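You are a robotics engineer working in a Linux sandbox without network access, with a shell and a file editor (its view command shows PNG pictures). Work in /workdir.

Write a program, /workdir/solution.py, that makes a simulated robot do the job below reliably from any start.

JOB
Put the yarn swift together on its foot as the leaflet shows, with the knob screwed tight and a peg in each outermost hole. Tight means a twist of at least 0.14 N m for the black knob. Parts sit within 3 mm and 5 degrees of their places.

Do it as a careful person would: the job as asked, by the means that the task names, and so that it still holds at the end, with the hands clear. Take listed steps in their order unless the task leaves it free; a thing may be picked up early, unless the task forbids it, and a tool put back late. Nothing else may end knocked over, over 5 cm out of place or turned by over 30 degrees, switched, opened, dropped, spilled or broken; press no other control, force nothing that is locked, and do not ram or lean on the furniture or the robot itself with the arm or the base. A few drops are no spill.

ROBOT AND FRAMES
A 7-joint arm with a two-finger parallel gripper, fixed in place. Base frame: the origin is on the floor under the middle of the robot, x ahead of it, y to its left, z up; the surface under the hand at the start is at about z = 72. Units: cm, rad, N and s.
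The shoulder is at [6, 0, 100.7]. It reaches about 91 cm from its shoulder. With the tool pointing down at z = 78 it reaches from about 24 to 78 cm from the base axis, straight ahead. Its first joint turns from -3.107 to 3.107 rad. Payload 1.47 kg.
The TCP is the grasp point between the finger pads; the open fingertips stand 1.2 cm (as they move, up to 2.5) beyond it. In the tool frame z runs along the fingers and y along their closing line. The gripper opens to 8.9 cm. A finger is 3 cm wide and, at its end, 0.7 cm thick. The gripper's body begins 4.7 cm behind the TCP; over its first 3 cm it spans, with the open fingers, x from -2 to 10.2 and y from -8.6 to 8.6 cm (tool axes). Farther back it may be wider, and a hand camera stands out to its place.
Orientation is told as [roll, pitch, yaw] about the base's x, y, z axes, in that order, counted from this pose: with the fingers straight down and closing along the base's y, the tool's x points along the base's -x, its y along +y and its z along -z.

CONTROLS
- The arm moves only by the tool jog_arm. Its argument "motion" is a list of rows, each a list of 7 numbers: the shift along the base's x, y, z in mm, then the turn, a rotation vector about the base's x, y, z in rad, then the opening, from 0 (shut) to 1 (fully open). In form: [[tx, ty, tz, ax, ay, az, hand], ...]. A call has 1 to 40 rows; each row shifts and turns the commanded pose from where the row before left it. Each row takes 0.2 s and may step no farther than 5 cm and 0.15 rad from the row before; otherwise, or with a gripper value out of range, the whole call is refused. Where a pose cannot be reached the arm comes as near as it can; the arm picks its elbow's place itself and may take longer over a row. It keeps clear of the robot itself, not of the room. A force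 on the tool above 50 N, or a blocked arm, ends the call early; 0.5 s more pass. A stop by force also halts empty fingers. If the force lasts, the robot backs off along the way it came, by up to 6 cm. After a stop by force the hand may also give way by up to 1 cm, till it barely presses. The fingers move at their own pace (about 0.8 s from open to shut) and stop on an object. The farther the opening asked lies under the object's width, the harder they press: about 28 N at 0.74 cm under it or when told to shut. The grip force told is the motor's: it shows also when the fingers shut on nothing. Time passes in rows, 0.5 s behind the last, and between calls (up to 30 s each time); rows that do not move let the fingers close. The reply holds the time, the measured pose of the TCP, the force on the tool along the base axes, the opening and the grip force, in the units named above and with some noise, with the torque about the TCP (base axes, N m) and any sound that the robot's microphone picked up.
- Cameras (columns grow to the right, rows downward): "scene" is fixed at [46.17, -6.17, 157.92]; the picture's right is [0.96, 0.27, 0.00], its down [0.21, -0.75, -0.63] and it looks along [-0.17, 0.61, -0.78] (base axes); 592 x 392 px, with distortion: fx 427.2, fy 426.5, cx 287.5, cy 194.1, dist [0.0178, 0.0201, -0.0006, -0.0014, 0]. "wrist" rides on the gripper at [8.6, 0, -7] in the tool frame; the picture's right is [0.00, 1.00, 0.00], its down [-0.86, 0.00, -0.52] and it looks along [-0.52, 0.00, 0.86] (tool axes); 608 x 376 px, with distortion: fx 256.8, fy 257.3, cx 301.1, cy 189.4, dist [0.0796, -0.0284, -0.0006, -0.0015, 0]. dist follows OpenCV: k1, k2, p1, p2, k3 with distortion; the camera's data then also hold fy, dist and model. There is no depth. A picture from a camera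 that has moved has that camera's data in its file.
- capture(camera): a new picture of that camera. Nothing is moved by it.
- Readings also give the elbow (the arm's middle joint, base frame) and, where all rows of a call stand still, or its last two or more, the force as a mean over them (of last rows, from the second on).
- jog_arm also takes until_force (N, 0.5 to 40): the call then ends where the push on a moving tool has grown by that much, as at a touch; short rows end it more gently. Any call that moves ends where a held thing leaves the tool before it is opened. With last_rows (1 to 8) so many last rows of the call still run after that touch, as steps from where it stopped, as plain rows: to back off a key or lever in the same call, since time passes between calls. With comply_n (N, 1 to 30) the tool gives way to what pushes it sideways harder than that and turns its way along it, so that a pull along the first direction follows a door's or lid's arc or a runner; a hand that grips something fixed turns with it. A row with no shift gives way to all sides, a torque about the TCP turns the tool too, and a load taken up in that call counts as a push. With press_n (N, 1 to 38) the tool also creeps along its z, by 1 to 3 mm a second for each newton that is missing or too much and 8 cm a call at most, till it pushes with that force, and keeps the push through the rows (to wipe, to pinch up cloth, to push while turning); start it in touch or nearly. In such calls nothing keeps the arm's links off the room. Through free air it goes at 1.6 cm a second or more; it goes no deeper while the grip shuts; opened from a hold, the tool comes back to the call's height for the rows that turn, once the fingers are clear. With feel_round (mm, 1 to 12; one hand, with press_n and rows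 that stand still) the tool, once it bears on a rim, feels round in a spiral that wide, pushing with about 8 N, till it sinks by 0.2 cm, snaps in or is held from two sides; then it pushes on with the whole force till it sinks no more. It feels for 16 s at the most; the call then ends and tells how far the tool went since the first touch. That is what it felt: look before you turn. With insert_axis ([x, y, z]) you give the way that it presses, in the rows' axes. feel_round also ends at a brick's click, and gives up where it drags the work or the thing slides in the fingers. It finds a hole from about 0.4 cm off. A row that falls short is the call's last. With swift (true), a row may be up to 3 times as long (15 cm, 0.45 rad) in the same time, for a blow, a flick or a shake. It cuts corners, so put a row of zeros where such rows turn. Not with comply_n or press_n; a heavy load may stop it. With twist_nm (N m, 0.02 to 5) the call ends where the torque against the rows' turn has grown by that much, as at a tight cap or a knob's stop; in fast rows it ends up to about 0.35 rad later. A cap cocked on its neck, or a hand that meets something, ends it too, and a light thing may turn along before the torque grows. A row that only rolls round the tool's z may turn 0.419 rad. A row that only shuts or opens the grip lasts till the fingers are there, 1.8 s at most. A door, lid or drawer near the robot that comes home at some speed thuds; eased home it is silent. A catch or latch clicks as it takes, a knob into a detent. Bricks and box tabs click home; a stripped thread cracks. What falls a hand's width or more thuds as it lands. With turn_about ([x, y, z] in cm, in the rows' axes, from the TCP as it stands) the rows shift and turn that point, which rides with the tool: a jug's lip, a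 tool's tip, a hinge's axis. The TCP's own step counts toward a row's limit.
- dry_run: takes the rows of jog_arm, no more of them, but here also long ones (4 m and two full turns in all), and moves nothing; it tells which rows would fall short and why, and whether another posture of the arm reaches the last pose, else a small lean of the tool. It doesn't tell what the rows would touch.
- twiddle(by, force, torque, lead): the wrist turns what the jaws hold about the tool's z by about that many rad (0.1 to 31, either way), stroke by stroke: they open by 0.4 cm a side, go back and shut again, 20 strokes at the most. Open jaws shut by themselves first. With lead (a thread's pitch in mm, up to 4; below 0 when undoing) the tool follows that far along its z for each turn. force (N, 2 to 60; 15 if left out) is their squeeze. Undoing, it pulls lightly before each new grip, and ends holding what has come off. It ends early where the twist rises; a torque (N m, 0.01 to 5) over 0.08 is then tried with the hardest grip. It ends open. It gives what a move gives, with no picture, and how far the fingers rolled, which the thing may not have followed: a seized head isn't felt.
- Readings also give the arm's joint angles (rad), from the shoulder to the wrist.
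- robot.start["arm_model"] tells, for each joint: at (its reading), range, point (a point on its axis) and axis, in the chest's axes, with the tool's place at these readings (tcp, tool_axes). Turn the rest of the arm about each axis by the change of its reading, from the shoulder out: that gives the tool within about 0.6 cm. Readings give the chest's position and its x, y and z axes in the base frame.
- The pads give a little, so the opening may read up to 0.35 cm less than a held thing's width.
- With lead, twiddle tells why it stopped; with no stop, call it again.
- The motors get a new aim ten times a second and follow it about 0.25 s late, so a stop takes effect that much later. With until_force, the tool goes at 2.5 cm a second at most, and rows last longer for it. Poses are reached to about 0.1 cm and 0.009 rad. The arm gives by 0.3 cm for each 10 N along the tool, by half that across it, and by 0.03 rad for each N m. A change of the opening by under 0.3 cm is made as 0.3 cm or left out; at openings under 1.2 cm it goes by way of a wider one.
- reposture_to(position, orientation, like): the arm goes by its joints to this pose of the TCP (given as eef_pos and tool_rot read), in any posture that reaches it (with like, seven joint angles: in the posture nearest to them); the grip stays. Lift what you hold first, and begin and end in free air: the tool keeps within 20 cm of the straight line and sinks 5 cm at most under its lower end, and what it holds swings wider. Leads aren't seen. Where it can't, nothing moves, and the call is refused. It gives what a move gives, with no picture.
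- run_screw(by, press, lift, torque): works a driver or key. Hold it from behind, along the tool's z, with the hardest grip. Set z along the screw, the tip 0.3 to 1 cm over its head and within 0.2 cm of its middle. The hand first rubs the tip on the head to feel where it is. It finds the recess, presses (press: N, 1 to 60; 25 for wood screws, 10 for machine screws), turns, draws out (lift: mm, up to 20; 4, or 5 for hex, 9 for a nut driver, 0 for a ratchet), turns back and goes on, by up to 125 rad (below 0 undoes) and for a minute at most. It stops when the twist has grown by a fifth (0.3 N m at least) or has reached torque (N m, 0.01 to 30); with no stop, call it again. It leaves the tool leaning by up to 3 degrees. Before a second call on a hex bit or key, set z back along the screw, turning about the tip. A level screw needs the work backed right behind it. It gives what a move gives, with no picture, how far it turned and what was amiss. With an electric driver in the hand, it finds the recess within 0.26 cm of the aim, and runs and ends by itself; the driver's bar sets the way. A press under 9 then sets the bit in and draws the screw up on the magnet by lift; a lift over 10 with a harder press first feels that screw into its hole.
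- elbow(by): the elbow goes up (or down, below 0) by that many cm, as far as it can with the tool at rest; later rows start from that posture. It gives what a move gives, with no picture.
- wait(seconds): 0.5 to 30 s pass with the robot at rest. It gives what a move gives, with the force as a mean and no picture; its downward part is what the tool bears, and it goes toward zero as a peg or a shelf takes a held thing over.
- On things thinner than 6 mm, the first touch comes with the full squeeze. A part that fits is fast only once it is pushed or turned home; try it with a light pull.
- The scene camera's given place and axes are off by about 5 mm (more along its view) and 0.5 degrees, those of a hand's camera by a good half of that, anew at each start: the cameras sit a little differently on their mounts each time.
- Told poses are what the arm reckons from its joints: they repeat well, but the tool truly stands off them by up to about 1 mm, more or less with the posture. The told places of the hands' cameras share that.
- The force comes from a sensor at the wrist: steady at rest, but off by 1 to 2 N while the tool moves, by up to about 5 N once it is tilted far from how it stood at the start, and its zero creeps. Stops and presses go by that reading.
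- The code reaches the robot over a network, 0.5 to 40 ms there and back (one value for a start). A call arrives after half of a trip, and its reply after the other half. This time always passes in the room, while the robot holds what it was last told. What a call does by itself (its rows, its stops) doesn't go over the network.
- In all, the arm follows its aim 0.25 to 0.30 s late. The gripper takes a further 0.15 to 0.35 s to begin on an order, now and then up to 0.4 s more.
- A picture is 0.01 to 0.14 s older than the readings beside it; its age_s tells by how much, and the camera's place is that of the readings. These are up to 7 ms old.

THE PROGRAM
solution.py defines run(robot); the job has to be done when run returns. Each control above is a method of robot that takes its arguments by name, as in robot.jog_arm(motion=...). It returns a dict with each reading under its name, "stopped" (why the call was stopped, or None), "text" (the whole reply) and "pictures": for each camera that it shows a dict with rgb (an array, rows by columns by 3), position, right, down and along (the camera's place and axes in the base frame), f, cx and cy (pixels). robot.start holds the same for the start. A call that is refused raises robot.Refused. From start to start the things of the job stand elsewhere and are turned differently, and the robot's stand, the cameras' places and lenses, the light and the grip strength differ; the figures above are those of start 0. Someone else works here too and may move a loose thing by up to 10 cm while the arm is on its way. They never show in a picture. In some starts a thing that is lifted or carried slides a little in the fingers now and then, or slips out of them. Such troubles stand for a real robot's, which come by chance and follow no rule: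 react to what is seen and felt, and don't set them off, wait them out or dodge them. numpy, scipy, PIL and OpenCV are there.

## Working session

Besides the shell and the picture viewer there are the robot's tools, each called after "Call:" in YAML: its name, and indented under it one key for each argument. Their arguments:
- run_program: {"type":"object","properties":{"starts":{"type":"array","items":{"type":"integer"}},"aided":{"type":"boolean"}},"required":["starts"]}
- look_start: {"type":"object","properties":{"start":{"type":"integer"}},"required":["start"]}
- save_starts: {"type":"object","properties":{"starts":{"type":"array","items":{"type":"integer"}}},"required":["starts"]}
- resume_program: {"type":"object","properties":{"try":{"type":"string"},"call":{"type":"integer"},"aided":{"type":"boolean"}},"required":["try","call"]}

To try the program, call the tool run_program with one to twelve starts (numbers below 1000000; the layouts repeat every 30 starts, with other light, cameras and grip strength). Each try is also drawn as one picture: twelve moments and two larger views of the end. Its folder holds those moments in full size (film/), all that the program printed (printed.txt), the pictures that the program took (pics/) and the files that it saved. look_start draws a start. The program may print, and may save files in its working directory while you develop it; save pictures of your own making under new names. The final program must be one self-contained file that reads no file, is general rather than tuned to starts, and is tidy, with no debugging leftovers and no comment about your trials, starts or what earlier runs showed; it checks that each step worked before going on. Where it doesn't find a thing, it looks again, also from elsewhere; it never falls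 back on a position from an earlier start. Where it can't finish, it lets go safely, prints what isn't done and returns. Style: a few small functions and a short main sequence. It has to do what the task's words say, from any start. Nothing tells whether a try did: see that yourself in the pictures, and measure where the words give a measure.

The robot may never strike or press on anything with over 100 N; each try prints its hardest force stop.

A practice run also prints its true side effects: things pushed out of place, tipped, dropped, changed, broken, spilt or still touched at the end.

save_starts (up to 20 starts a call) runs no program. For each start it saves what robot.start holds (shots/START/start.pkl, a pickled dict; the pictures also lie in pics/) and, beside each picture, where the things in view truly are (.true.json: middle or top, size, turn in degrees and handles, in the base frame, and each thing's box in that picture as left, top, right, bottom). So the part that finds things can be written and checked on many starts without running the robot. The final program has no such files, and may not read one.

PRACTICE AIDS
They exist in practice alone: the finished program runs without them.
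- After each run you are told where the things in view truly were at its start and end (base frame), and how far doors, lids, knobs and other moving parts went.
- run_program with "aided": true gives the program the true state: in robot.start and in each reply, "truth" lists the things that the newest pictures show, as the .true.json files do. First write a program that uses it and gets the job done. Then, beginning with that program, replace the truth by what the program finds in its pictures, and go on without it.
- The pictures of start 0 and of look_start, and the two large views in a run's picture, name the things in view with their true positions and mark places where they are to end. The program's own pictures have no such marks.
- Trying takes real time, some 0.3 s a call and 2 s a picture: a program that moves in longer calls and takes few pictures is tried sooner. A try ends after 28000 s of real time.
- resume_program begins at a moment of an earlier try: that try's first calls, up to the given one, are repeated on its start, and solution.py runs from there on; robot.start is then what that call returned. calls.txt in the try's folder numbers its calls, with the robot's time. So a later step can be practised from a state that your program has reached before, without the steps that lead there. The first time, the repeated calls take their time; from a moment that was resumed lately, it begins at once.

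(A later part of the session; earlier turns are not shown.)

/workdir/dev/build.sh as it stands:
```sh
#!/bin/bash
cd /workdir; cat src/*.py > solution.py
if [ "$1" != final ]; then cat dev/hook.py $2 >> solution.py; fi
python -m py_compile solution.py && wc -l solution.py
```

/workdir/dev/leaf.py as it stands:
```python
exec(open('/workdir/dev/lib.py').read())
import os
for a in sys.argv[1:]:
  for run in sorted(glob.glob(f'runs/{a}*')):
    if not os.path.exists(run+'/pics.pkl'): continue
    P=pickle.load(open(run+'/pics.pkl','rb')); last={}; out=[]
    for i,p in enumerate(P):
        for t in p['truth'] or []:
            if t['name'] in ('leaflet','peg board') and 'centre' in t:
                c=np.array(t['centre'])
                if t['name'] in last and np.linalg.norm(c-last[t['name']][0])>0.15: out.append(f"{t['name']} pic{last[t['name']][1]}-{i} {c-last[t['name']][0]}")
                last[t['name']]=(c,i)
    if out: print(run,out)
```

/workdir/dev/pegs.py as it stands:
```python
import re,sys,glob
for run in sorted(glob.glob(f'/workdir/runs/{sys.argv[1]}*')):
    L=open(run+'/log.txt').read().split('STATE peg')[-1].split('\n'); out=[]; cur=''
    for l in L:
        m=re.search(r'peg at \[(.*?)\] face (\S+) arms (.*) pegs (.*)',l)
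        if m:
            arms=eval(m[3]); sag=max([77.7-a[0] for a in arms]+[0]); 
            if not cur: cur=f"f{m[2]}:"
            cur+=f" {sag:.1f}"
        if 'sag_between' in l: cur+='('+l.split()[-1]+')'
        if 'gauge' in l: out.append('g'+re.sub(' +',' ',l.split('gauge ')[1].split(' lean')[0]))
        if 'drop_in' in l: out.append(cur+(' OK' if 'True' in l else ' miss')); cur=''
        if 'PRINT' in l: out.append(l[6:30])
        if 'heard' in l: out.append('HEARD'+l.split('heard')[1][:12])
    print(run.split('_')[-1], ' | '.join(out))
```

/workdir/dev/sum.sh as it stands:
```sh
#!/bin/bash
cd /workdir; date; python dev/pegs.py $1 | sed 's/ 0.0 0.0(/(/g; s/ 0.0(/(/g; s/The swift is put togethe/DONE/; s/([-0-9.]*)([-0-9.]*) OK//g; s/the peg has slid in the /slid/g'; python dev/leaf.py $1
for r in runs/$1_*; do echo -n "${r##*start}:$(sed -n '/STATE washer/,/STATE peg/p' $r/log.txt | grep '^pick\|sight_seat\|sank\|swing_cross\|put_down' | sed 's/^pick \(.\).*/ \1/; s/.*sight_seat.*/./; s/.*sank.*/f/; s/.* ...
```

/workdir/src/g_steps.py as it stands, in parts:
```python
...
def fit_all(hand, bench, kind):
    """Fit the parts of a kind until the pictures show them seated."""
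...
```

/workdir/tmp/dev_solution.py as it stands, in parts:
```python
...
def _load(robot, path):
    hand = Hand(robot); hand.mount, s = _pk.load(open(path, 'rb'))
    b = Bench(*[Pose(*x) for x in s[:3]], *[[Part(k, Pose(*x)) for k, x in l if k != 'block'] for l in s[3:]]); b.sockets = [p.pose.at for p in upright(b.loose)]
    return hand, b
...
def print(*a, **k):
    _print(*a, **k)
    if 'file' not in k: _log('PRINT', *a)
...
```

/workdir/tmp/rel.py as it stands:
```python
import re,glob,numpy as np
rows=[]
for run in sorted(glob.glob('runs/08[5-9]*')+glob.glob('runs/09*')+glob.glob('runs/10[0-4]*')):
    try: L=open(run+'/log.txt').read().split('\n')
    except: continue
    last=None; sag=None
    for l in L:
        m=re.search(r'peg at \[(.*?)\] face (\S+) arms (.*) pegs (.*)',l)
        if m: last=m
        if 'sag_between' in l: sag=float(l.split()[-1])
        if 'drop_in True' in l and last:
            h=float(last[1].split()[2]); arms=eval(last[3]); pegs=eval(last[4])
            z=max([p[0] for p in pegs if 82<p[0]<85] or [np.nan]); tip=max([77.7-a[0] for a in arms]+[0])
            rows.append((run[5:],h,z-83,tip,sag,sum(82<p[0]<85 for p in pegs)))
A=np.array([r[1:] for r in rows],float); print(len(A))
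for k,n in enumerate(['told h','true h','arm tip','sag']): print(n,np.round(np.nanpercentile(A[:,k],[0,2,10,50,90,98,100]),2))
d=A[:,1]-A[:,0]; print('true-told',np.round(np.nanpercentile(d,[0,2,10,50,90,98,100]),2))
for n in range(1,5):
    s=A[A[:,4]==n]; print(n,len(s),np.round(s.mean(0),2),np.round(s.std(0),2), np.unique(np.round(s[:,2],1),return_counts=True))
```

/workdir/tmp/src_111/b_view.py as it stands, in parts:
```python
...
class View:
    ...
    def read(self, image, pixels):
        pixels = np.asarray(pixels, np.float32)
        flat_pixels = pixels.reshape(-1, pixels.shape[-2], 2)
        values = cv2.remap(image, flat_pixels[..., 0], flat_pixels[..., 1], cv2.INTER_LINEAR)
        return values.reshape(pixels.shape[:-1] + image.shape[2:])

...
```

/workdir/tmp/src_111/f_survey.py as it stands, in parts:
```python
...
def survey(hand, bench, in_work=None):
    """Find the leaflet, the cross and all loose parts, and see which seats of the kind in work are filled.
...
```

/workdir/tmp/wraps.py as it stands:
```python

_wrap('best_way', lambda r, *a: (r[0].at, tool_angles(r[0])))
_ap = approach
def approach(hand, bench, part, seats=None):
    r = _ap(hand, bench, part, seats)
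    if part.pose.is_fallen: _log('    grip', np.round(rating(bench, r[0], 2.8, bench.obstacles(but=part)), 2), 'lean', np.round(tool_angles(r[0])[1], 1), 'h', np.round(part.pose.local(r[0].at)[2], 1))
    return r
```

Call:
run_program:
  starts: [105,106,107,108,109,110,111,112,113,114,304,307]
  aided: true

```text
start 105: the program ran to its end; ended at 770 s after 299 calls; force stops 0; side effects: none; picture: runs/111_start105/film.png
truly, at the start (base frame, cm): brass washer middle [43.6, 16.1, 73.4], turned -41.0 degrees; dark swift arm middle [20.7, 53.7, 72.9], turned -47.0 degrees; pale swift arm middle [15.1, 59.3, 72.9], turned -39.0 degrees; swift peg middle [56.0, 27.7, 77.5], turned -41.0 degrees; swift peg middle [53.1, 30.2, 77.5], turned -41.0 degrees; swift peg middle [53.6, 24.8, 77.5], turned -41.0 degrees; swift peg middle [50.7, 27.3, 77.5], turned -41.0 degrees; black knob middle [42.4, 39.9, 73.0], turned -28.0 degrees; peg board middle [46.5, 19.5, 73.0], turned -41.0 degrees
truly, at the end (base frame, cm): dark swift arm middle [34.3, 37.1, 78.6], turned 15.0 degrees; pale swift arm middle [34.3, 37.1, 78.6], turned -75.0 degrees; swift peg middle [18.7, 33.0, 83.0], turned 84.0 degrees; swift peg middle [50.0, 41.3, 83.0], turned 34.0 degrees; swift peg middle [30.1, 52.8, 83.0], turned -75.0 degrees; swift peg middle [38.5, 21.5, 83.0], turned -56.0 degrees; black knob middle [34.3, 37.1, 80.6], turned -73.0 degrees; peg board middle [46.5, 19.5, 73.0], turned -41.0 degrees; leaflet middle [57.0, 52.4, 85.3], turned -44.0 degrees
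The swift is put together.

start 106: the program ran to its end; ended at 911 s after 361 calls; force stops 0; side effects: none; picture: runs/111_start106/film.png
truly, at the start (base frame, cm): brass washer middle [44.1, 24.6, 73.4], turned -44.0 degrees; dark swift arm middle [27.4, 50.1, 72.9], turned 107.0 degrees; pale swift arm middle [22.0, 71.2, 72.9], turned -48.0 degrees; swift peg middle [57.2, 35.4, 77.5], turned -44.0 degrees; swift peg middle [54.5, 38.1, 77.5], turned -44.0 degrees; swift peg middle [54.5, 32.7, 77.5], turned -44.0 degrees; swift peg middle [51.8, 35.3, 77.5], turned -44.0 degrees; black knob middle [38.9, 33.1, 73.0], turned -61.0 degrees; peg board middle [47.2, 27.9, 73.0], turned -44.0 degrees
truly, at the end (base frame, cm): dark swift arm middle [34.3, 44.2, 78.6], turned 81.0 degrees; pale swift arm middle [34.3, 44.2, 78.6], turned -9.0 degrees; swift peg middle [18.4, 46.8, 83.0], turned 68.0 degrees; swift peg middle [50.4, 41.7, 83.0], turned 87.0 degrees; swift peg middle [31.8, 28.2, 83.0], turned -84.0 degrees; swift peg middle [36.9, 60.2, 83.0], turned -53.0 degrees; black knob middle [34.3, 44.2, 80.6], turned 0.0 degrees; peg board middle [47.2, 27.9, 73.0], turned -44.0 degrees; leaflet middle [57.3, 60.2, 85.3], turned -45.0 degrees; light switch rocker middle [71.1, 61.2, 119.3], turned to 7.0 degrees (shut -7.0, open 7.0)
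truly, parts that move: light switch rocker turns from -7 (shut) to 7 (open) degrees: 7 at the start, 7 to 7 on the way, 7 at the end
the peg has slid in the fingers; looking again
the peg has slid in the fingers; looking again
the peg has slid in the fingers; looking again
The swift is put together.

start 107: the program ran to its end; ended at 815 s after 312 calls; force stops 0; side effects: none; picture: runs/111_start107/film.png
truly, at the start (base frame, cm): brass washer middle [43.0, 26.3, 73.4], turned -58.0 degrees; dark swift arm middle [29.0, 61.6, 72.9], turned -48.0 degrees; pale swift arm middle [19.9, 65.0, 72.9], turned -46.0 degrees; swift peg middle [58.4, 33.7, 77.5], turned -58.0 degrees; swift peg middle [56.4, 36.9, 77.5], turned -58.0 degrees; swift peg middle [55.2, 31.7, 77.5], turned -58.0 degrees; swift peg middle [53.1, 34.9, 77.5], turned -58.0 degrees; black knob middle [27.8, 44.7, 73.0], turned -61.0 degrees; peg board middle [46.9, 28.7, 73.0], turned -58.0 degrees
truly, at the end (base frame, cm): dark swift arm middle [37.8, 40.7, 78.6], turned 22.0 degrees; pale swift arm middle [37.9, 40.7, 78.6], turned -68.0 degrees; swift peg middle [52.8, 46.9, 83.0], turned 25.0 degrees; swift peg middle [22.9, 34.5, 83.0], turned -56.0 degrees; swift peg middle [43.9, 25.6, 83.0], turned -61.0 degrees; swift peg middle [31.7, 55.7, 83.0], turned -114.0 degrees; black knob middle [37.8, 40.7, 80.6], turned 4.0 degrees; peg board middle [47.7, 29.5, 73.0], turned -58.0 degrees; leaflet middle [60.4, 55.7, 85.3], turned -46.0 degrees
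a part slipped out of the fingers; looking again
the fingers missed the washer; looking again
The swift is put together.

start 108: the program ran to its end; ended at 741 s after 290 calls; force stops 0; side effects: none; picture: runs/111_start108/film.png
truly, at the start (base frame, cm): brass washer middle [42.2, 29.1, 73.4], turned -33.0 degrees; dark swift arm middle [28.6, 47.2, 72.9], turned 176.0 degrees; pale swift arm middle [28.6, 71.4, 72.9], turned -46.0 degrees; swift peg middle [53.1, 42.2, 77.5], turned -33.0 degrees; swift peg middle [49.9, 44.2, 77.5], turned -33.0 degrees; swift peg middle [51.0, 39.0, 77.5], turned -33.0 degrees; swift peg middle [47.8, 41.1, 77.5], turned -33.0 degrees; black knob middle [44.8, 15.8, 73.0], turned 9.0 degrees; peg board middle [44.6, 32.9, 73.0], turned -33.0 degrees
truly, at the end (base frame, cm): dark swift arm middle [37.9, 40.6, 78.6], turned 52.0 degrees; pale swift arm middle [37.9, 40.6, 78.6], turned -38.0 degrees; swift peg middle [25.0, 50.5, 83.0], turned 40.0 degrees; swift peg middle [50.7, 30.7, 83.0], turned -31.0 degrees; swift peg middle [27.9, 27.8, 83.0], turned -112.0 degrees; swift peg middle [47.8, 53.5, 83.0], turned -63.0 degrees; black knob middle [37.8, 40.7, 80.6], turned 41.0 degrees; peg board middle [44.6, 32.9, 73.0], turned -33.0 degrees; leaflet middle [59.4, 57.1, 85.3], turned -46.0 degrees; light switch rocker middle [74.6, 57.7, 119.3], turned to 7.0 degrees (shut -7.0, open 7.0)
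truly, parts that move: light switch rocker turns from -7 (shut) to 7 (open) degrees: 7 at the start, 7 to 7 on the way, 7 at the end
The swift is put together.

start 109: the program ran to its end; ended at 885 s after 352 calls; force stops 0; side effects: none; picture: runs/111_start109/film.png
truly, at the start (base frame, cm): brass washer middle [53.3, 20.7, 73.4], turned -23.0 degrees; dark swift arm middle [35.3, 39.4, 72.9], turned -18.0 degrees; pale swift arm middle [28.8, 56.4, 72.9], turned -39.0 degrees; swift peg middle [61.5, 35.6, 77.5], turned -23.0 degrees; swift peg middle [58.0, 37.0, 77.5], turned -23.0 degrees; swift peg middle [60.1, 32.1, 77.5], turned -23.0 degrees; swift peg middle [56.5, 33.5, 77.5], turned -23.0 degrees; black knob middle [53.5, 6.9, 73.0], turned -93.0 degrees; peg board middle [55.0, 24.9, 73.0], turned -23.0 degrees; leaflet middle [65.3, 52.3, 85.3], turned -46.0 degrees
truly, at the end (base frame, cm): dark swift arm middle [44.9, 33.6, 78.6], turned -127.0 degrees; pale swift arm middle [44.9, 33.6, 78.6], turned -37.0 degrees; swift peg middle [32.0, 43.4, 83.0], turned 41.0 degrees; swift peg middle [57.8, 23.8, 83.0], turned -10.0 degrees; swift peg middle [54.7, 46.4, 83.0], turned -170.0 degrees; swift peg middle [35.0, 20.8, 83.0], turned -111.0 degrees; black knob middle [44.9, 33.6, 80.6], turned -59.0 degrees; peg board middle [55.0, 24.9, 73.0], turned -23.0 degrees; leaflet middle [65.3, 52.3, 85.3], turned -46.0 degrees
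the knob does not find its seat; looking again
The swift is put together.

start 110: the program ran to its end; ended at 792 s after 301 calls; force stops 0; side effects: none; picture: runs/111_start110/film.png
truly, at the start (base frame, cm): brass washer middle [53.7, 25.8, 73.4], turned -47.0 degrees; dark swift arm middle [34.0, 60.0, 72.9], turned -46.0 degrees; pale swift arm middle [26.0, 60.2, 72.9], turned 132.0 degrees; swift peg middle [67.4, 35.9, 77.5], turned -47.0 degrees; swift peg middle [64.8, 38.7, 77.5], turned -47.0 degrees; swift peg middle [64.6, 33.3, 77.5], turned -47.0 degrees; swift peg middle [62.0, 36.1, 77.5], turned -47.0 degrees; black knob middle [59.0, 32.8, 73.4], turned -168.0 degrees; peg board middle [57.0, 28.9, 73.0], turned -47.0 degrees
truly, at the end (base frame, cm): dark swift arm middle [44.9, 40.7, 78.6], turned 29.0 degrees; pale swift arm middle [44.9, 40.7, 78.6], turned 119.0 degrees; swift peg middle [59.1, 48.5, 83.0], turned 11.0 degrees; swift peg middle [30.8, 32.9, 83.0], turned 102.0 degrees; swift peg middle [36.9, 54.9, 83.0], turned -107.0 degrees; swift peg middle [52.8, 26.6, 83.0], turned -49.0 degrees; black knob middle [44.9, 40.7, 80.6], turned -87.0 degrees; peg board middle [57.1, 28.9, 73.0], turned -47.0 degrees; leaflet middle [67.2, 55.3, 85.3], turned -43.0 degrees
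The swift is put together.

start 111: the program ran to its end; ended at 699 s after 262 calls; force stops 0; side effects: none; picture: runs/111_start111/film.png
truly, at the start (base frame, cm): brass washer middle [34.6, 25.1, 73.4], turned -45.0 degrees; dark swift arm middle [13.3, 60.8, 72.9], turned -43.0 degrees; pale swift arm middle [14.9, 70.7, 72.9], turned -43.0 degrees; swift peg middle [47.9, 35.7, 77.5], turned -45.0 degrees; swift peg middle [45.3, 38.4, 77.5], turned -45.0 degrees; swift peg middle [45.2, 33.0, 77.5], turned -45.0 degrees; swift peg middle [42.6, 35.7, 77.5], turned -45.0 degrees; black knob middle [23.4, 28.3, 73.0], turned -62.0 degrees
truly, at the end (base frame, cm): dark swift arm middle [27.2, 44.2, 78.6], turned 22.0 degrees; pale swift arm middle [27.2, 44.2, 78.6], turned -68.0 degrees; swift peg middle [21.2, 59.2, 83.0], turned 7.0 degrees; swift peg middle [33.3, 29.1, 83.0], turned -64.0 degrees; swift peg middle [42.2, 50.3, 83.0], turned 67.0 degrees; swift peg middle [12.2, 38.2, 83.0], turned 27.0 degrees; black knob middle [27.2, 44.2, 80.6], turned -110.0 degrees; peg board middle [37.8, 28.3, 73.0], turned -45.0 degrees; leaflet middle [50.0, 58.9, 85.3], turned -49.0 degrees
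The swift is put together.

start 112: the program ran to its end; ended at 738 s after 283 calls; force stops 0; side effects: none; picture: runs/111_start112/film.png
truly, at the start (base frame, cm): brass washer middle [58.6, 16.3, 73.4], turned -45.0 degrees; dark swift arm middle [36.2, 53.1, 72.9], turned -44.0 degrees; pale swift arm middle [35.6, 61.7, 72.9], turned 131.0 degrees; swift peg middle [71.9, 27.0, 77.5], turned -45.0 degrees; swift peg middle [69.2, 29.7, 77.5], turned -45.0 degrees; swift peg middle [69.2, 24.3, 77.5], turned -45.0 degrees; swift peg middle [66.5, 27.0, 77.5], turned -45.0 degrees; black knob middle [53.1, 47.1, 73.0], turned -102.0 degrees
truly, at the end (base frame, cm): dark swift arm middle [48.5, 37.2, 78.6], turned -75.0 degrees; pale swift arm middle [48.5, 37.2, 78.6], turned -164.0 degrees; swift peg middle [64.1, 41.5, 83.0], turned 21.0 degrees; swift peg middle [32.8, 32.9, 83.0], turned 92.0 degrees; swift peg middle [44.0, 52.8, 83.0], turned -29.0 degrees; swift peg middle [53.0, 21.6, 83.0], turned -59.0 degrees; black knob middle [48.4, 37.1, 80.6], turned -44.0 degrees; peg board middle [61.8, 19.5, 73.0], turned -45.0 degrees; leaflet middle [71.2, 50.7, 85.3], turned -46.0 degrees; light switch rocker middle [85.2, 54.1, 119.3], turned to 7.0 degrees (shut -7.0, open 7.0)
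truly, parts that move: light switch rocker turns from -7 (shut) to 7 (open) degrees: 7 at the start, 7 to 7 on the way, 7 at the end
The swift is put together.

start 113: the program ran to its end; ended at 688 s after 262 calls; force stops 0; side effects: none; picture: runs/111_start113/film.png
truly, at the start (base frame, cm): brass washer middle [45.7, 28.7, 73.4], turned -52.0 degrees; dark swift arm middle [25.4, 54.4, 72.9], turned -46.0 degrees; pale swift arm middle [19.6, 63.7, 72.9], turned -41.0 degrees; swift peg middle [60.2, 37.6, 77.5], turned -52.0 degrees; swift peg middle [57.8, 40.6, 77.5], turned -52.0 degrees; swift peg middle [57.2, 35.3, 77.5], turned -52.0 degrees; swift peg middle [54.8, 38.3, 77.5], turned -52.0 degrees; black knob middle [32.7, 30.4, 73.0], turned -167.0 degrees
truly, at the end (base frame, cm): dark swift arm middle [37.8, 40.7, 78.6], turned 38.0 degrees; pale swift arm middle [37.8, 40.7, 78.6], turned -52.0 degrees; swift peg middle [27.9, 53.5, 83.0], turned 27.0 degrees; swift peg middle [47.7, 27.9, 83.0], turned -55.0 degrees; swift peg middle [50.7, 50.6, 83.0], turned -5.0 degrees; swift peg middle [25.1, 30.8, 83.0], turned 35.0 degrees; black knob middle [37.8, 40.7, 80.6], turned -70.0 degrees; peg board middle [49.2, 31.5, 73.0], turned -52.0 degrees; leaflet middle [61.6, 55.9, 85.3], turned -46.0 degrees
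The swift is put together.

start 114: the program ran to its end; ended at 748 s after 272 calls; force stops 0; side effects: none; picture: runs/111_start114/film.png
truly, at the start (base frame, cm): brass washer middle [58.8, 22.2, 73.4], turned -20.0 degrees; dark swift arm middle [38.8, 58.0, 72.9], turned -49.0 degrees; pale swift arm middle [31.3, 60.6, 72.9], turned -40.0 degrees; swift peg middle [66.2, 37.5, 77.5], turned -20.0 degrees; swift peg middle [62.7, 38.8, 77.5], turned -20.0 degrees; swift peg middle [65.0, 33.9, 77.5], turned -20.0 degrees; swift peg middle [61.4, 35.2, 77.5], turned -20.0 degrees; black knob middle [50.5, 11.7, 73.0], turned -68.0 degrees; peg board middle [60.3, 26.4, 73.0], turned -20.0 degrees
truly, at the end (base frame, cm): dark swift arm middle [48.4, 37.2, 78.6], turned -45.0 degrees; pale swift arm middle [48.4, 37.2, 78.6], turned -136.0 degrees; swift peg middle [59.8, 25.6, 83.0], turned -5.0 degrees; swift peg middle [37.0, 48.7, 83.0], turned 35.0 degrees; swift peg middle [37.0, 25.7, 83.0], turned -125.0 degrees; swift peg middle [59.9, 48.6, 83.0], turned -65.0 degrees; black knob middle [48.4, 37.1, 80.6], turned -34.0 degrees; peg board middle [60.3, 26.4, 73.0], turned -20.0 degrees; leaflet middle [71.1, 53.1, 85.3], turned -47.0 degrees; light switch rocker middle [85.2, 54.1, 119.3], turned to 7.0 degrees (shut -7.0, open 7.0)
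truly, parts that move: light switch rocker turns from -7 (shut) to 7 (open) degrees: 7 at the start, 7 to 7 on the way, 7 at the end
The swift is put together.

start 304: the program ran to its end; ended at 749 s after 292 calls; force stops 0; side effects: none; picture: runs/111_start304/film.png
truly, at the start (base frame, cm): brass washer middle [42.9, 26.5, 73.4], turned -28.0 degrees; dark swift arm middle [27.5, 59.5, 72.9], turned -47.0 degrees; pale swift arm middle [21.4, 64.9, 72.9], turned -46.0 degrees; swift peg middle [52.4, 40.6, 77.5], turned -28.0 degrees; swift peg middle [49.1, 42.4, 77.5], turned -28.0 degrees; swift peg middle [50.7, 37.2, 77.5], turned -28.0 degrees; swift peg middle [47.3, 39.0, 77.5], turned -28.0 degrees; black knob middle [21.5, 33.9, 73.0], turned 177.0 degrees; peg board middle [45.0, 30.5, 73.0], turned -28.0 degrees
truly, at the end (base frame, cm): dark swift arm middle [37.9, 40.7, 78.6], turned 45.0 degrees; pale swift arm middle [37.9, 40.7, 78.6], turned -45.0 degrees; swift peg middle [26.4, 52.1, 83.0], turned 28.0 degrees; swift peg middle [49.4, 29.2, 83.0], turned -22.0 degrees; swift peg middle [49.4, 52.1, 83.0], turned -13.0 degrees; swift peg middle [26.4, 29.2, 83.0], turned 56.0 degrees; black knob middle [37.8, 40.7, 80.6], turned 123.0 degrees; peg board middle [45.0, 30.5, 73.0], turned -28.0 degrees; leaflet middle [60.0, 56.5, 85.3], turned -42.0 degrees
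The swift is put together.

start 307: the program ran to its end; ended at 840 s after 323 calls; force stops 0; side effects: none; picture: runs/111_start307/film.png
truly, at the start (base frame, cm): brass washer middle [39.5, 20.6, 73.4], turned -54.0 degrees; dark swift arm middle [23.5, 54.1, 72.9], turned -47.0 degrees; pale swift arm middle [16.8, 62.4, 72.9], turned -47.0 degrees; swift peg middle [54.3, 29.0, 77.5], turned -54.0 degrees; swift peg middle [52.1, 32.1, 77.5], turned -54.0 degrees; swift peg middle [51.2, 26.7, 77.5], turned -54.0 degrees; swift peg middle [49.0, 29.8, 77.5], turned -54.0 degrees; black knob middle [21.3, 35.2, 73.0], turned 165.0 degrees; peg board middle [43.1, 23.3, 73.0], turned -54.0 degrees
truly, at the end (base frame, cm): dark swift arm middle [34.4, 37.1, 78.6], turned 11.0 degrees; pale swift arm middle [34.4, 37.1, 78.6], turned -81.0 degrees; swift peg middle [18.3, 34.7, 83.0], turned 85.0 degrees; swift peg middle [50.4, 39.5, 83.0], turned 16.0 degrees; swift peg middle [31.4, 53.0, 83.0], turned -124.0 degrees; swift peg middle [37.3, 21.2, 83.0], turned -74.0 degrees; black knob middle [34.3, 37.1, 80.6], turned 142.0 degrees; peg board middle [43.1, 23.3, 73.0], turned -54.0 degrees; leaflet middle [57.3, 52.9, 85.3], turned -46.0 degrees
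the fingers missed the knob; looking again
The swift is put together.
```

```bash
cd /workdir && cat tmp/src_098/*.py > solution.py; dev/sum.sh 111
```

```text
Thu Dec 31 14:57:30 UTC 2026
start105 f-90:(-0.04) | f90:(0.09) | f-90:(0.00) | f90:(-0.03) | DONE
start106 slid | f-90:(-0.00) | f90:(0.00) | slid | slid | f-90:(0.01) | f90:(0.03) | DONE
start107 f-90:(-0.07) | f90:(-0.03) | f-90:(-0.03) | f90:(0.02) | DONE
start108 f-70:(0.02) | f90:(0.00) | f-90:(0.04) | f90:(0.00) | DONE
start109 f-90:(-0.02) | f90:(0.03) | f-90:(-0.01) | f90:(0.01) | DONE
start110 f-90:(-0.02) | f90:(0.02) | f-89:(0.05) | f60:(0.01) | DONE
start111 f90:(0.01) | f-90:(-0.04) | f-90:(0.05) | f90:(0.02) | DONE
start112 f-90:(0.04) | f90:(-0.07) | f-90:(0.03) | f70:(0.03) | DONE
start113 f90:(0.05) | f-90:(-0.04) | f-90:(-0.02) | f90:(0.00) | DONE
start114 f-50:(-0.04) | f90:(0.06) | f-90:(-0.04) | f90:(-0.05) | DONE
start304 f80:(-0.06) | f-90:(0.02) | f-90:(0.02) | f90:(-0.01) | DONE
start307 f-90:(-0.00) | f90:(0.06) | f-90:(-0.02) | f90:(-0.07) | DONE
runs/111_start107 ['peg board pic17-19 [0.8 0.8 0. ]']
105: w.f kP d. p. k. | 106: w. d..f p.f k. | 107: w w w.f d.f p. k. | 108: w.f d... p. k. | 109: w..f d...f p.f k...P k. | 110: w. kP d.f p.f k. | 111: w. d.f p. k. | 112: w..f d.. p. k. | 113: w. d. p. k. | 114: w.f d. p.f k. | 304: w. d...f p.f k. | 307: w. d. p. k SWING k. | 
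```

```bash
cd /workdir; sed -n '/STATE washer/,/STATE dark/p' runs/111_start107/log.txt | grep -v 'measure peg\|sight peg\|sight dark\|sight pale\|sight knob\|is_seated' | cut -c1-190 | head -60
```

```text
STATE washer 20
pick washer
  [22] pic 9 [39.53, 32.41, 85.5] [0.002, 0.002, -2.621]
  [24] pic 10 [46.56, 20.21, 85.59] [-0.003, -0.004, -2.62]
    measure washer [43.03 26.31 73.22] ang 0.0 tilt 0.0 moved [-0.05  0.05  0.05] share 1.00 views 2 | err [0.03 0.01 0.07] truetilt 0
  [26] pic 11 [42.99, 26.28, 80.13] [-0.002, 0.0, -2.615]
    measure washer [43.03 26.35 73.21] ang 0.0 tilt 0.0 moved [-0.    0.03 -0.02] share 1.00 views 1 | err [0.03 0.05 0.06] truetilt 0
  [27] jog_arm t=62.8 [43.03, 26.3, 75.66] F [-0.2, -0.1, 0.2] w 4.84    
insert
  [30] jog_arm t=68.4 [38.91, 37.53, 84.57] F [-0.1, -0.2, 0.0] w 0.0 stopped in row 7: the held thing left the tool ['heard: thud']  
PRINT a part slipped out of the fingers; looking again
survey washer
  [34] pic 12 [21.0, 52.22, 106.02] [0.002, -0.004, -0.796]
  [36] pic 13 [37.06, 44.25, 106.04] [-0.004, 0.124, -2.362]
  [38] pic 14 [48.27, 25.79, 106.01] [0.011, 0.0, 2.353]
    measure washer [37.82 40.69 77.06] ang 0.0 tilt 0.0 moved [ 0.03  0.04 -0.14] share 0.05 views 3 | err [-3.78  8.89  5.11] truetilt 0
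    sight washer [41.67 31.66 72.01]  [ 0.07 -0.14  0.06] ;
pick washer
  [40] pic 15 [47.03, 36.14, 84.59] [-0.007, -0.003, 2.264]
  [42] pic 16 [36.34, 27.14, 84.61] [0.002, 0.004, 2.272]
    measure washer [41.66 31.73 72.04] ang 0.0 tilt 0.0 moved [-0.02  0.07  0.02] share 0.88 views 2 | err [ 0.06 -0.07  0.09] truetilt 0
  [44] pic 17 [41.61, 31.69, 79.01] [-0.002, 0.0, 2.264]
    measure washer [41.65 31.77 72.06] ang 0.0 tilt 0.0 moved [-0.01  0.04  0.02] share 0.81 views 1 | err [ 0.05 -0.03  0.11] truetilt 0
  [45] jog_arm t=102.0 [41.69, 31.72, 74.71] F [-0.5, -1.0, 3.7] w 4.91    
PRINT the fingers missed the washer; looking again
survey washer
  [51] pic 18 [20.88, 52.27, 106.04] [-0.002, -0.007, -0.796]
  [53] pic 19 [37.1, 44.11, 106.1] [-0.002, 0.124, -2.365]
  [55] pic 20 [48.29, 25.77, 105.95] [0.005, -0.003, 2.349]
    measure washer [37.83 40.7  77.07] ang 0.0 tilt 0.0 moved [ 0.03  0.05 -0.13] share 0.05 views 3 | err [-5.87  7.2   5.12] truetilt 0
    sight washer [43.67 33.38 72.01]  [-0.03 -0.12  0.06] ;
pick washer
  [57] pic 21 [49.07, 37.88, 84.45] [-0.004, -0.004, 2.267]
  [59] pic 22 [38.3, 28.86, 84.56] [0.001, 0.0, 2.267]
    measure washer [43.67 33.46 72.09] ang 0.0 tilt 0.0 moved [-0.01  0.08  0.08] share 0.89 views 2 | err [-0.03 -0.04  0.14] truetilt 0
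  [61] pic 23 [43.67, 33.46, 79.06] [0.002, 0.007, 2.276]
    measure washer [43.65 33.46 72.09] ang 0.0 tilt 0.0 moved [-0.01 -0.   -0.  ] share 0.67 views 1 | err [-0.05 -0.04  0.14] truetilt 0
  [62] jog_arm t=144.3 [43.7, 33.51, 74.59] F [-0.1, 0.0, 0.2] w 4.84    
insert
  [66] pic 24 [37.87, 40.67, 84.75] [-0.002, -0.003, -2.271]
    measure washer [37.84 40.72 82.19] ang -130.1 tilt 0.2 moved [-0.04  0.03 -0.05] share 1.00 views 1 | err [-0.06  0.02  0.04] truetilt 0
    measure washer [37.84 40.72 82.19] ang -130.1 tilt 0.2 moved [-0.04  0.03 -0.05] share 1.00 views 1 | err [-0.06  0.02  0.04] truetilt 0
    measure foot [37.85 40.69 72.  ] ang 0.0 tilt 0.0 moved [0.06 0.04 0.  ] share 0.91 views 1 
    sight_seat [37.85 40.69 77.2 ] shift [0. 0. 0.]
  [76] jog_arm t=173.1 [37.9, 40.64, 82.17] F [-0.2, -0.3, 0.6] w 3.12 stopped in row 12: TOUCH   
  [77] jog_arm t=174.2 [37.91, 40.64, 82.17] F [-0.2, -0.2, 0.5] w 3.12 stopped in row 3: TOUCH   
  [78] jog_arm t=180.2 [37.89, 40.58, 79.79] F [0.0, 0.3, 0.3] w 3.12 stopped in row 3: it sank and bears again, or is held from two sides   [-0.03, -0.06, -2.4]
  [79] jog_arm t=181.7 [37.89, 40.58, 79.79] F [0.0, -0.2, 0.1] w 3.12    
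    let_go washer [37.87 40.63 77.23] F [0.0, -0.2, 0.1]
survey washer
  [85] pic 25 [20.98, 52.19, 106.01] [0.002, -0.002, -0.801]
  [87] pic 26 [37.12, 44.1, 106.05] [-0.004, 0.12, -2.36]
  [89] pic 27 [48.31, 25.86, 105.99] [0.003, -0.003, 2.348]
    measure washer [37.83 40.67 77.16] ang -0.0 tilt 0.0 moved [-0.02 -0.02 -0.04] share 0.84 views 3 | err [-0.07  0.07 -0.09] truetilt 0
    best_cross [1.03 1.96]
    best_cross [1.03 1.96]
STATE dark 89
```

```bash
cd /workdir && sed -n '/STATE knob/,/PRINT/p' runs/111_start109/log.txt | grep -v 'measure peg\|sight peg\|is_seated' | cut -c1-200 | head -60; python - <<'E'
import re
exec(open('/workdir/tmp/rel.py').read().replace("glob.glob('runs/08[5-9]*')+glob.glob('runs/09*')+glob.glob('runs/10[0-4]*')","glob.glob('runs/111*')").split('for n in range')[0])
E
```

```text
STATE knob 135
pick knob
  [137] pic 33 [52.32, 13.63, 85.09] [0.0, 0.0, -2.962]
  [139] pic 34 [54.78, -0.06, 85.13] [0.002, 0.0, -2.965]
    measure knob [53.62  6.89 72.  ] ang 0.0 tilt 0.0 moved [0.07 0.09 0.  ] share 0.97 views 2 | err [ 0.12 -0.01  0.  ] truetilt 0
    measure knob [53.73  7.01 72.4 ] ang 0.0 tilt 0.0 moved [0.18 0.21 0.  ] share 0.60 views 2 | err [0.23 0.11 0.4 ] truetilt 0
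  [141] pic 35 [53.59, 6.86, 79.65] [0.002, 0.0, -2.965]
    measure knob [53.65  6.87 72.  ] ang 0.0 tilt 0.0 moved [ 0.03 -0.02  0.  ] share 0.90 views 1 | err [ 0.15 -0.03  0.  ] truetilt 0
  [142] jog_arm t=317.9 [53.62, 6.88, 75.13] F [0.1, 0.0, -0.4] w 4.62    
insert
  [146] pic 36 [44.87, 33.61, 85.39] [-0.005, 0.002, -2.396]
    measure knob [44.7  33.49 82.26] ang -137.3 tilt 0.3 moved [-0.18 -0.15  0.02] share 0.75 views 1 | err [-0.1  -0.11 -0.24] truetilt 0
    measure knob [44.7  33.49 82.26] ang -137.3 tilt 0.3 moved [-0.18 -0.15  0.02] share 0.75 views 1 | err [-0.1  -0.11 -0.24] truetilt 0
    measure foot [45.   33.63 72.  ] ang 0.0 tilt 0.0 moved [0.08 0.02 0.  ] share 0.52 views 1 
    measure cross [44.95 33.67 77.7 ] ang 142.6 tilt 0.0 moved [-0.06  0.05  0.  ] share 0.72 views 1 | err [0.05 0.07 0.  ] truetilt 0
    sight_seat [44.95 33.67 79.6 ] shift [0. 0. 0.]
  [149] jog_arm t=330.5 [45.11, 33.84, 83.65] F [0.2, 0.0, -0.1] w 3.03 stopped in row 7: TOUCH   
  [150] jog_arm t=331.7 [45.11, 33.83, 83.65] F [0.1, 0.0, -0.3] w 3.03 stopped in row 3: TOUCH   
  [151] jog_arm t=332.8 [45.12, 33.85, 83.65] F [-0.2, 0.1, -0.4] w 3.03 stopped in row 3: TOUCH   
  [152] jog_arm t=335.1 [45.42, 33.5, 83.63] F [-0.2, 0.3, -0.7] w 3.03    
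  [156] pic 37 [45.07, 33.81, 85.3] [0.007, 0.001, -2.396]
    measure knob [44.95 33.64 82.17] ang -137.3 tilt 0.4 moved [-0.16 -0.17  0.02] share 0.73 views 1 | err [-0.06 -0.15 -0.33] truetilt 0
    measure knob [44.95 33.64 82.16] ang -137.3 tilt 0.4 moved [ 0.03 -0.02 -0.01] share 0.75 views 1 | err [-0.06 -0.15 -0.34] truetilt 0
    measure foot [45.03 33.63 72.  ] ang 0.0 tilt 0.0 moved [0.1  0.03 0.  ] share 0.53 views 1 
    measure cross [44.95 33.66 77.7 ] ang 142.6 tilt 0.0 moved [-0.08  0.03  0.  ] share 0.72 views 1 | err [0.05 0.06 0.  ] truetilt 0
    sight_seat [44.95 33.66 79.6 ] shift [0. 0. 0.]
  [160] jog_arm t=348.1 [45.1, 33.84, 83.65] F [-0.1, 0.3, -0.1] w 3.03 stopped in row 7: TOUCH   
  [161] jog_arm t=349.2 [45.11, 33.85, 83.65] F [0.2, 0.4, -0.4] w 3.03 stopped in row 3: TOUCH   
  [162] jog_arm t=350.3 [45.11, 33.85, 83.65] F [-0.1, 0.2, -0.1] w 3.03 stopped in row 3: TOUCH   
  [163] jog_arm t=352.6 [45.34, 33.53, 83.65] F [-0.2, 0.0, -0.7] w 3.03    
  [167] pic 38 [45.03, 33.87, 85.3] [-0.005, 0.002, -2.398]
    measure knob [44.86 33.76 82.17] ang -137.4 tilt 0.3 moved [-0.18 -0.14  0.02] share 0.69 views 1 | err [-0.14 -0.04 -0.33] truetilt 0
    measure knob [44.85 33.76 82.16] ang -137.4 tilt 0.3 moved [-0.03  0.02 -0.  ] share 0.69 views 1 | err [-0.15 -0.05 -0.34] truetilt 0
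    measure foot [45.   33.65 72.  ] ang 0.0 tilt 0.0 moved [0.08 0.04 0.  ] share 0.50 views 1 
    measure cross [44.94 33.69 77.7 ] ang 142.6 tilt 0.0 moved [-0.06  0.04  0.  ] share 0.71 views 1 | err [0.04 0.09 0.  ] truetilt 0
    sight_seat [44.94 33.69 79.6 ] shift [0. 0. 0.]
  [170] jog_arm t=363.8 [45.2, 33.93, 83.64] F [0.0, 0.1, 0.2] w 3.03 stopped in row 7: TOUCH   
  [171] jog_arm t=364.9 [45.21, 33.93, 83.64] F [0.2, 0.2, 0.1] w 3.03 stopped in row 3: TOUCH   
  [172] jog_arm t=366.0 [45.2, 33.92, 83.64] F [0.1, 0.2, -0.1] w 3.03 stopped in row 3: TOUCH   
  [173] jog_arm t=368.4 [45.42, 33.64, 83.64] F [0.1, 0.1, -0.7] w 3.03    
PRINT the knob does not find its seat; looking again
48
told h [0.02 0.03 0.06 0.11 0.18 0.21 0.21]
true h [0.   0.   0.1  0.1  0.2  0.21 0.4 ]
arm tip [0. 0. 0. 0. 0. 0. 0.]
sag [-0.06 -0.04 -0.02  0.01  0.05  0.06  0.07]
true-told [-0.06 -0.06 -0.05 -0.    0.03  0.09  0.27]
```

```bash
cd /workdir && cat tmp/resume_any.py; cat tmp/mkstates.py; ls runs/053_start120 runs/056_start120; tail -25 runs/056_start120/solution.py | cut -c1-220; head -12 runs/056_start120/log.txt | cut -c1-200; grep -l '^tip_over' runs/*/log.txt
```

```text
def _run(robot):
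    S = _pk.load(open('/workdir/tmp/states.pkl', 'rb')); k = min(S, key=lambda c: abs(c - robot.start['clock'])); _log('FROM', S[k], k, robot.start['clock'])
    hand, bench = _load(robot, S[k])
    try:
        survey(hand, bench, 'peg')
        fit_all(hand, bench, 'peg'); print('done')
    except Stuck as s: print(s)
_wrap('rake_out', None)
import glob,re,pickle
out={}
for d in sorted(glob.glob('/workdir/runs/099_*')+glob.glob('/workdir/runs/090_*')+glob.glob('/workdir/runs/070_*')):
    t=open(d+'/log.txt').read()
    m=re.search(r'DROPPED.*?\n.*?\[(\d+)\] wait t=([\d.]+)',t,re.S)
    if m: out[float(m[2])]=d+'/state_peg.pkl'; print(d[14:],m[1],end='; ')
pickle.dump(out,open('/workdir/tmp/states.pkl','wb'))
runs/053_start120:
calls.txt
film
film.png
log.txt
pics
pics.pkl
printed.txt
solution.py
state_dark.pkl
state_washer.pkl

runs/056_start120:
calls.txt
film
film.png
log.txt
pics
pics.pkl
printed.txt
solution.py
state_dark.pkl
_wrap('sight_hole', lambda r, hand, bench, seat: f"{r.at} shift {r.at - (bench.cross @ seat).at}")
_wrap('sight_seat', lambda r, hand, bench, seat: f"{r.at} shift {r.at - (bench.cross @ seat).at}")
_fa = fit_all
def fit_all(hand, bench, kind): _pk.dump((hand.mount, _dump(bench)), open(f"state_{kind}.pkl", 'wb')); _log('STATE', kind, _S['n']); _fa(hand, bench, kind)
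def _dump(b): d = lambda p: (p.at, p.axes); return d(b.foot), d(b.cross), d(b.leaflet), [(p.kind, d(p.pose)) for p in b.loose], [(p.kind, d(p.pose)) for p in b.fitted]
def _load(robot, path):
    hand = Hand(robot); hand.mount, s = _pk.load(open(path, 'rb'))
    return hand, Bench(*[Pose(*x) for x in s[:3]], *[[Part(k, Pose(*x)) for k, x in l] for l in s[3:]])
_run = run; _print = print
def print(*a, **k):
    _print(*a, **k)
    if 'file' not in k: _log('PRINT', *a)
def run(robot):
    t0 = _tm.time()
    try: _run(_Rec(robot))
    except Exception: _log(_tb.format_exc()); raise
    finally:
        _pk.dump(_PICS, open('pics.pkl', 'wb')); _log('real', round(_tm.time() - t0), 'cpu', round(_tm.process_time()), 'calls', _S['n'], 'pics', len(_PICS))
_wrap('swing_cross', lambda r, hand, bench, angle: np.degrees(angle))

_wrap('best_way', lambda r, *a: [p.at for p in r])
def _run(robot):
    hand, bench = _load(robot, '/workdir/tmp/st.pkl')
    survey(hand, bench, 'dark')
    fit_all(hand, bench, 'dark')
survey dark
  [2] pic 0 [13.2, 58.18, 105.93] [0.0, 0.002, -0.74]
  [4] pic 1 [29.88, 51.16, 106.07] [0.0, 0.12, -2.309]
  [6] pic 2 [41.91, 33.34, 105.94] [-0.004, -0.002, 2.4]
    find_cross []
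    measure foot [30.7 47.7 72. ] ang 0.0 tilt 0.0 moved [ 0.   -0.03  0.  ] share 0.87 views 3 
    measure dark [30.69 47.71 77.7 ] ang 16.2 tilt 0.0 moved [-0.    0.01  0.  ] share 0.11 views 3 | err [ 8.19 -5.99  5.3 ] truetilt 90
    measure dark [30.67 47.72 77.16] ang 18.2 tilt 0.6 moved [-0.02 -0.04 -0.54] share 0.13 views 3 | err [ 8.18 -5.98  4.76] truetilt 90
    is_seated False dark
    sight dark [21.69 53.98 73.3 ]  [ 0.04 -0.01  0.  ] ;
    sight pale [19.35 80.53 72.  ]  [-0.05  0.03  0.  ] ;
    sight knob [24.14 33.69 72.  ]  [ 0.04 -0.01  0.  ] ;
runs/054_start120/log.txt
runs/056_start120/log.txt
```

```bash
cd /workdir && grep -n 'left the tool\|PRINT\|STATE' runs/053_start120/log.txt | cut -c1-160 | head; head -3 runs/056_start120/calls.txt; grep -n 'resum' runs/056_start120/calls.txt | head; sed -n '/left the tool/,+4p' runs/053_start120/log.txt | cut -c1-150; wc -l runs/056_start120/calls.txt; tail -1 runs/056_start120/log.txt
cat > tmp/add.py <<'E'
def _run(robot):
    hand, bench = _load(robot, '/workdir/runs/053_start120/state_dark.pkl')
    survey(hand, bench, 'dark')
    for kind in ('dark', 'pale', 'knob', 'peg'): fit_all(hand, bench, kind)
    print('done')
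E
cat tmp/wraps.py >> tmp/add.py; dev/build.sh dev tmp/add.py
```

```text
20:STATE washer 19
51:STATE dark 44
60:  [54] jog_arm t=128.5 [19.92, 52.38, 84.61] F [0.6, 0.4, -0.2] w 0.0 stopped in row 5: the held thing left the tool   
61:PRINT a part slipped out of the fingers; looking again
91:PRINT the dark is not where it was; looking again
121:PRINT the dark is not where it was; looking again
151:PRINT the dark is not where it was; looking again
181:PRINT the dark is not where it was; looking again
211:PRINT the dark is not where it was; looking again
241:PRINT the dark is not where it was; looking again
1 2.5 s reposture_to
2 6.7 s jog_arm
3 6.7 s capture
  [54] jog_arm t=128.5 [19.92, 52.38, 84.61] F [0.6, 0.4, -0.2] w 0.0 stopped in row 5: the held thing left the tool   
PRINT a part slipped out of the fingers; looking again
survey dark
  [57] pic 19 [13.23, 58.21, 106.0] [-0.004, -0.002, -0.738]
  [59] pic 20 [29.88, 51.21, 105.96] [0.003, 0.119, -2.311]
104 runs/056_start120/calls.txt
real 100 cpu 15 calls 49 pics 16
1652 solution.py
```

Call:
resume_program:
  try: "053_start120"
  call: 55
  aided: true

```text
start 120: the program ran to its end; ended at 924 s after 273 calls; force stops 0; side effects: none; picture: runs/112_start120/film.png
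truly, at the start (base frame, cm): brass washer middle [39.5, 27.6, 73.4], turned -49.0 degrees; dark swift arm middle [20.6, 54.2, 72.9], turned -18.0 degrees; pale swift arm middle [19.4, 80.5, 72.9], turned -40.0 degrees; swift peg middle [53.5, 37.2, 77.5], turned -49.0 degrees; swift peg middle [51.0, 40.1, 77.5], turned -49.0 degrees; swift peg middle [50.6, 34.7, 77.5], turned -49.0 degrees; swift peg middle [48.1, 37.6, 77.5], turned -49.0 degrees; black knob middle [24.1, 33.7, 73.0], turned 82.0 degrees
truly, at the end (base frame, cm): dark swift arm middle [30.8, 47.7, 78.6], turned -76.0 degrees; pale swift arm middle [30.8, 47.7, 78.6], turned 15.0 degrees; swift peg middle [15.1, 43.8, 83.0], turned 85.0 degrees; swift peg middle [46.5, 51.7, 83.0], turned 15.0 degrees; swift peg middle [26.7, 63.4, 83.0], turned -124.0 degrees; swift peg middle [34.9, 32.0, 83.0], turned -74.0 degrees; black knob middle [30.8, 47.7, 80.6], turned -51.0 degrees; peg board middle [42.9, 30.5, 73.0], turned -49.0 degrees; leaflet middle [53.8, 63.0, 85.3], turned -43.0 degrees; light switch rocker middle [67.6, 64.7, 119.3], turned to 7.0 degrees (shut -7.0, open 7.0)
truly, parts that move: light switch rocker turns from -7 (shut) to 7 (open) degrees: 7 at the start, 7 to 7 on the way, 7 at the end
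done
```

```bash
cd /workdir && cat tmp/src_098/*.py > solution.py; grep -v 'pic \|measure\|peg at\|sag_' runs/112_start120/log.txt | cut -c1-170 | head -40
```

```text
survey dark
    find_cross []
    is_seated False dark
    sight dark [21.66 53.98 73.3 ] ASTRAY t90  [ 0.01 -0.01  0.  ] ;
    sight pale [19.33 80.54 72.  ]  [-0.07  0.04  0.  ] ;
    sight knob [24.1  33.69 72.  ]  [-0.   -0.01  0.  ] ;
    sight peg [48.1  37.58 72.5 ]  [ 0.   -0.02  0.  ] ; [50.95 40.08 72.5 ]  [-0.05 -0.02  0.  ] ; [50.53 34.7  72.5 ]  [-0.07 -0.    0.  ] ; [53.42 37.2  72.5 ]  [-0.08
STATE dark 7
tip_over dark
    grip 1.06 lean 0.0 h 0.9
    best_way (array([24.14, 58.62, 76.1 ]), array([1.24, 0.  , 0.  ]))
  [15] jog_arm t=168.5 [24.1, 58.67, 76.1] F [0.7, 0.8, -0.4] w 4.25    
  [17] jog_arm t=174.6 [21.1, 59.67, 75.68] F [0.1, 0.8, -0.5] w 1.79    
survey dark
    find_cross []
    is_seated False dark
    sight dark [20.75 54.29 72.  ]  [-0.05 -0.01  0.  ] ;
    sight pale [19.35 80.52 72.  ]  [-0.05  0.02  0.  ] ;
    sight knob [24.09 33.69 72.  ]  [-0.01 -0.01  0.  ] ;
    sight peg [53.42 37.21 72.5 ]  [-0.08  0.01  0.  ] ; [48.09 37.59 72.5 ]  [-0.01 -0.01  0.  ] ; [50.53 34.7  72.5 ]  [-0.07 -0.    0.  ] ; [50.94 40.07 72.5 ]  [-0.06
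pick dark
  [34] jog_arm t=217.3 [19.98, 52.44, 74.78] F [0.2, 0.5, -0.8] w 4.17    
insert
    sight_seat [30.72 47.72 77.7 ] shift [0. 0. 0.]
  [41] jog_arm t=229.6 [28.86, 47.24, 83.44] F [-0.1, 0.9, -1.7] w 2.61 stopped in row 5: TOUCH   
  [42] jog_arm t=230.7 [28.87, 47.26, 83.52] F [-0.1, 0.4, -1.7] w 2.61 stopped in row 3: TOUCH   
    sight_seat [30.71 47.74 77.7 ] shift [0. 0. 0.]
  [50] jog_arm t=245.5 [28.75, 47.27, 82.63] F [-0.3, 0.5, 0.0] w 2.61 stopped in row 12: TOUCH   
  [51] jog_arm t=246.7 [28.76, 47.27, 82.63] F [0.0, 0.3, -0.1] w 2.61 stopped in row 3: TOUCH   
  [52] jog_arm t=251.6 [28.71, 47.23, 80.71] F [0.0, 1.0, -0.3] w 2.61 stopped in row 3: it sank and bears again, or is held from two sides   [-0.07, -0.04, -1.92]
  [53] jog_arm t=253.1 [28.7, 47.26, 80.78] F [0.0, 1.0, -1.8] w 2.61    
    let_go dark [30.64 47.77 77.69] F [0.0, 1.0, -1.8]
survey dark
    find_cross [15.]
    is_seated True dark
    sight pale [19.35 80.52 72.  ]  [-0.05  0.02  0.  ] ;
    sight knob [24.11 33.69 72.  ]  [ 0.01 -0.01  0.  ] ;
    sight peg [48.12 37.58 72.5 ]  [ 0.02 -0.02  0.  ] ; [50.97 40.07 72.5 ]  [-0.03 -0.03  0.  ] ; [53.43 37.2  72.5 ]  [-0.07 -0.    0.  ] ; [50.55 34.7  72.5 ]  [-0.05
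STATE pale 63
pick pale
```

```bash
cd /workdir; cat src/*.py > tmp/fin.py; python -m pyflakes tmp/fin.py 2>&1 | head; python - <<'E'
import ast,re,collections
s=open('/workdir/tmp/fin.py').read(); t=ast.parse(s)
names=[n.name for n in ast.walk(t) if isinstance(n,(ast.FunctionDef,ast.ClassDef))]
for n in t.body:
    if isinstance(n,ast.Assign):
        names+=[x.id for tg in n.targets for x in ast.walk(tg) if isinstance(x,ast.Name)]
    if isinstance(n,(ast.Import,ast.ImportFrom)): names+=[(a.asname or a.name) for a in n.names]
print('unused',[n for n in names if len(re.findall(r'\b'+n+r'\b',s))<2])
print('long',[(n.name,n.end_lineno-n.lineno+1) for n in ast.walk(t) if isinstance(n,ast.FunctionDef) and n.end_lineno-n.lineno>22])
print(max(map(len,s.split('\n'))), 'open(' in s, 'truth' in s, 'sleep' in s)
E
dev/build.sh dev tmp/wraps.py
```

```text
python3.13: No module named pyflakes
unused ['run', '__matmul__']
long [('survey', 29), ('get_bearings', 25)]
120 False False False
1647 solution.py
```

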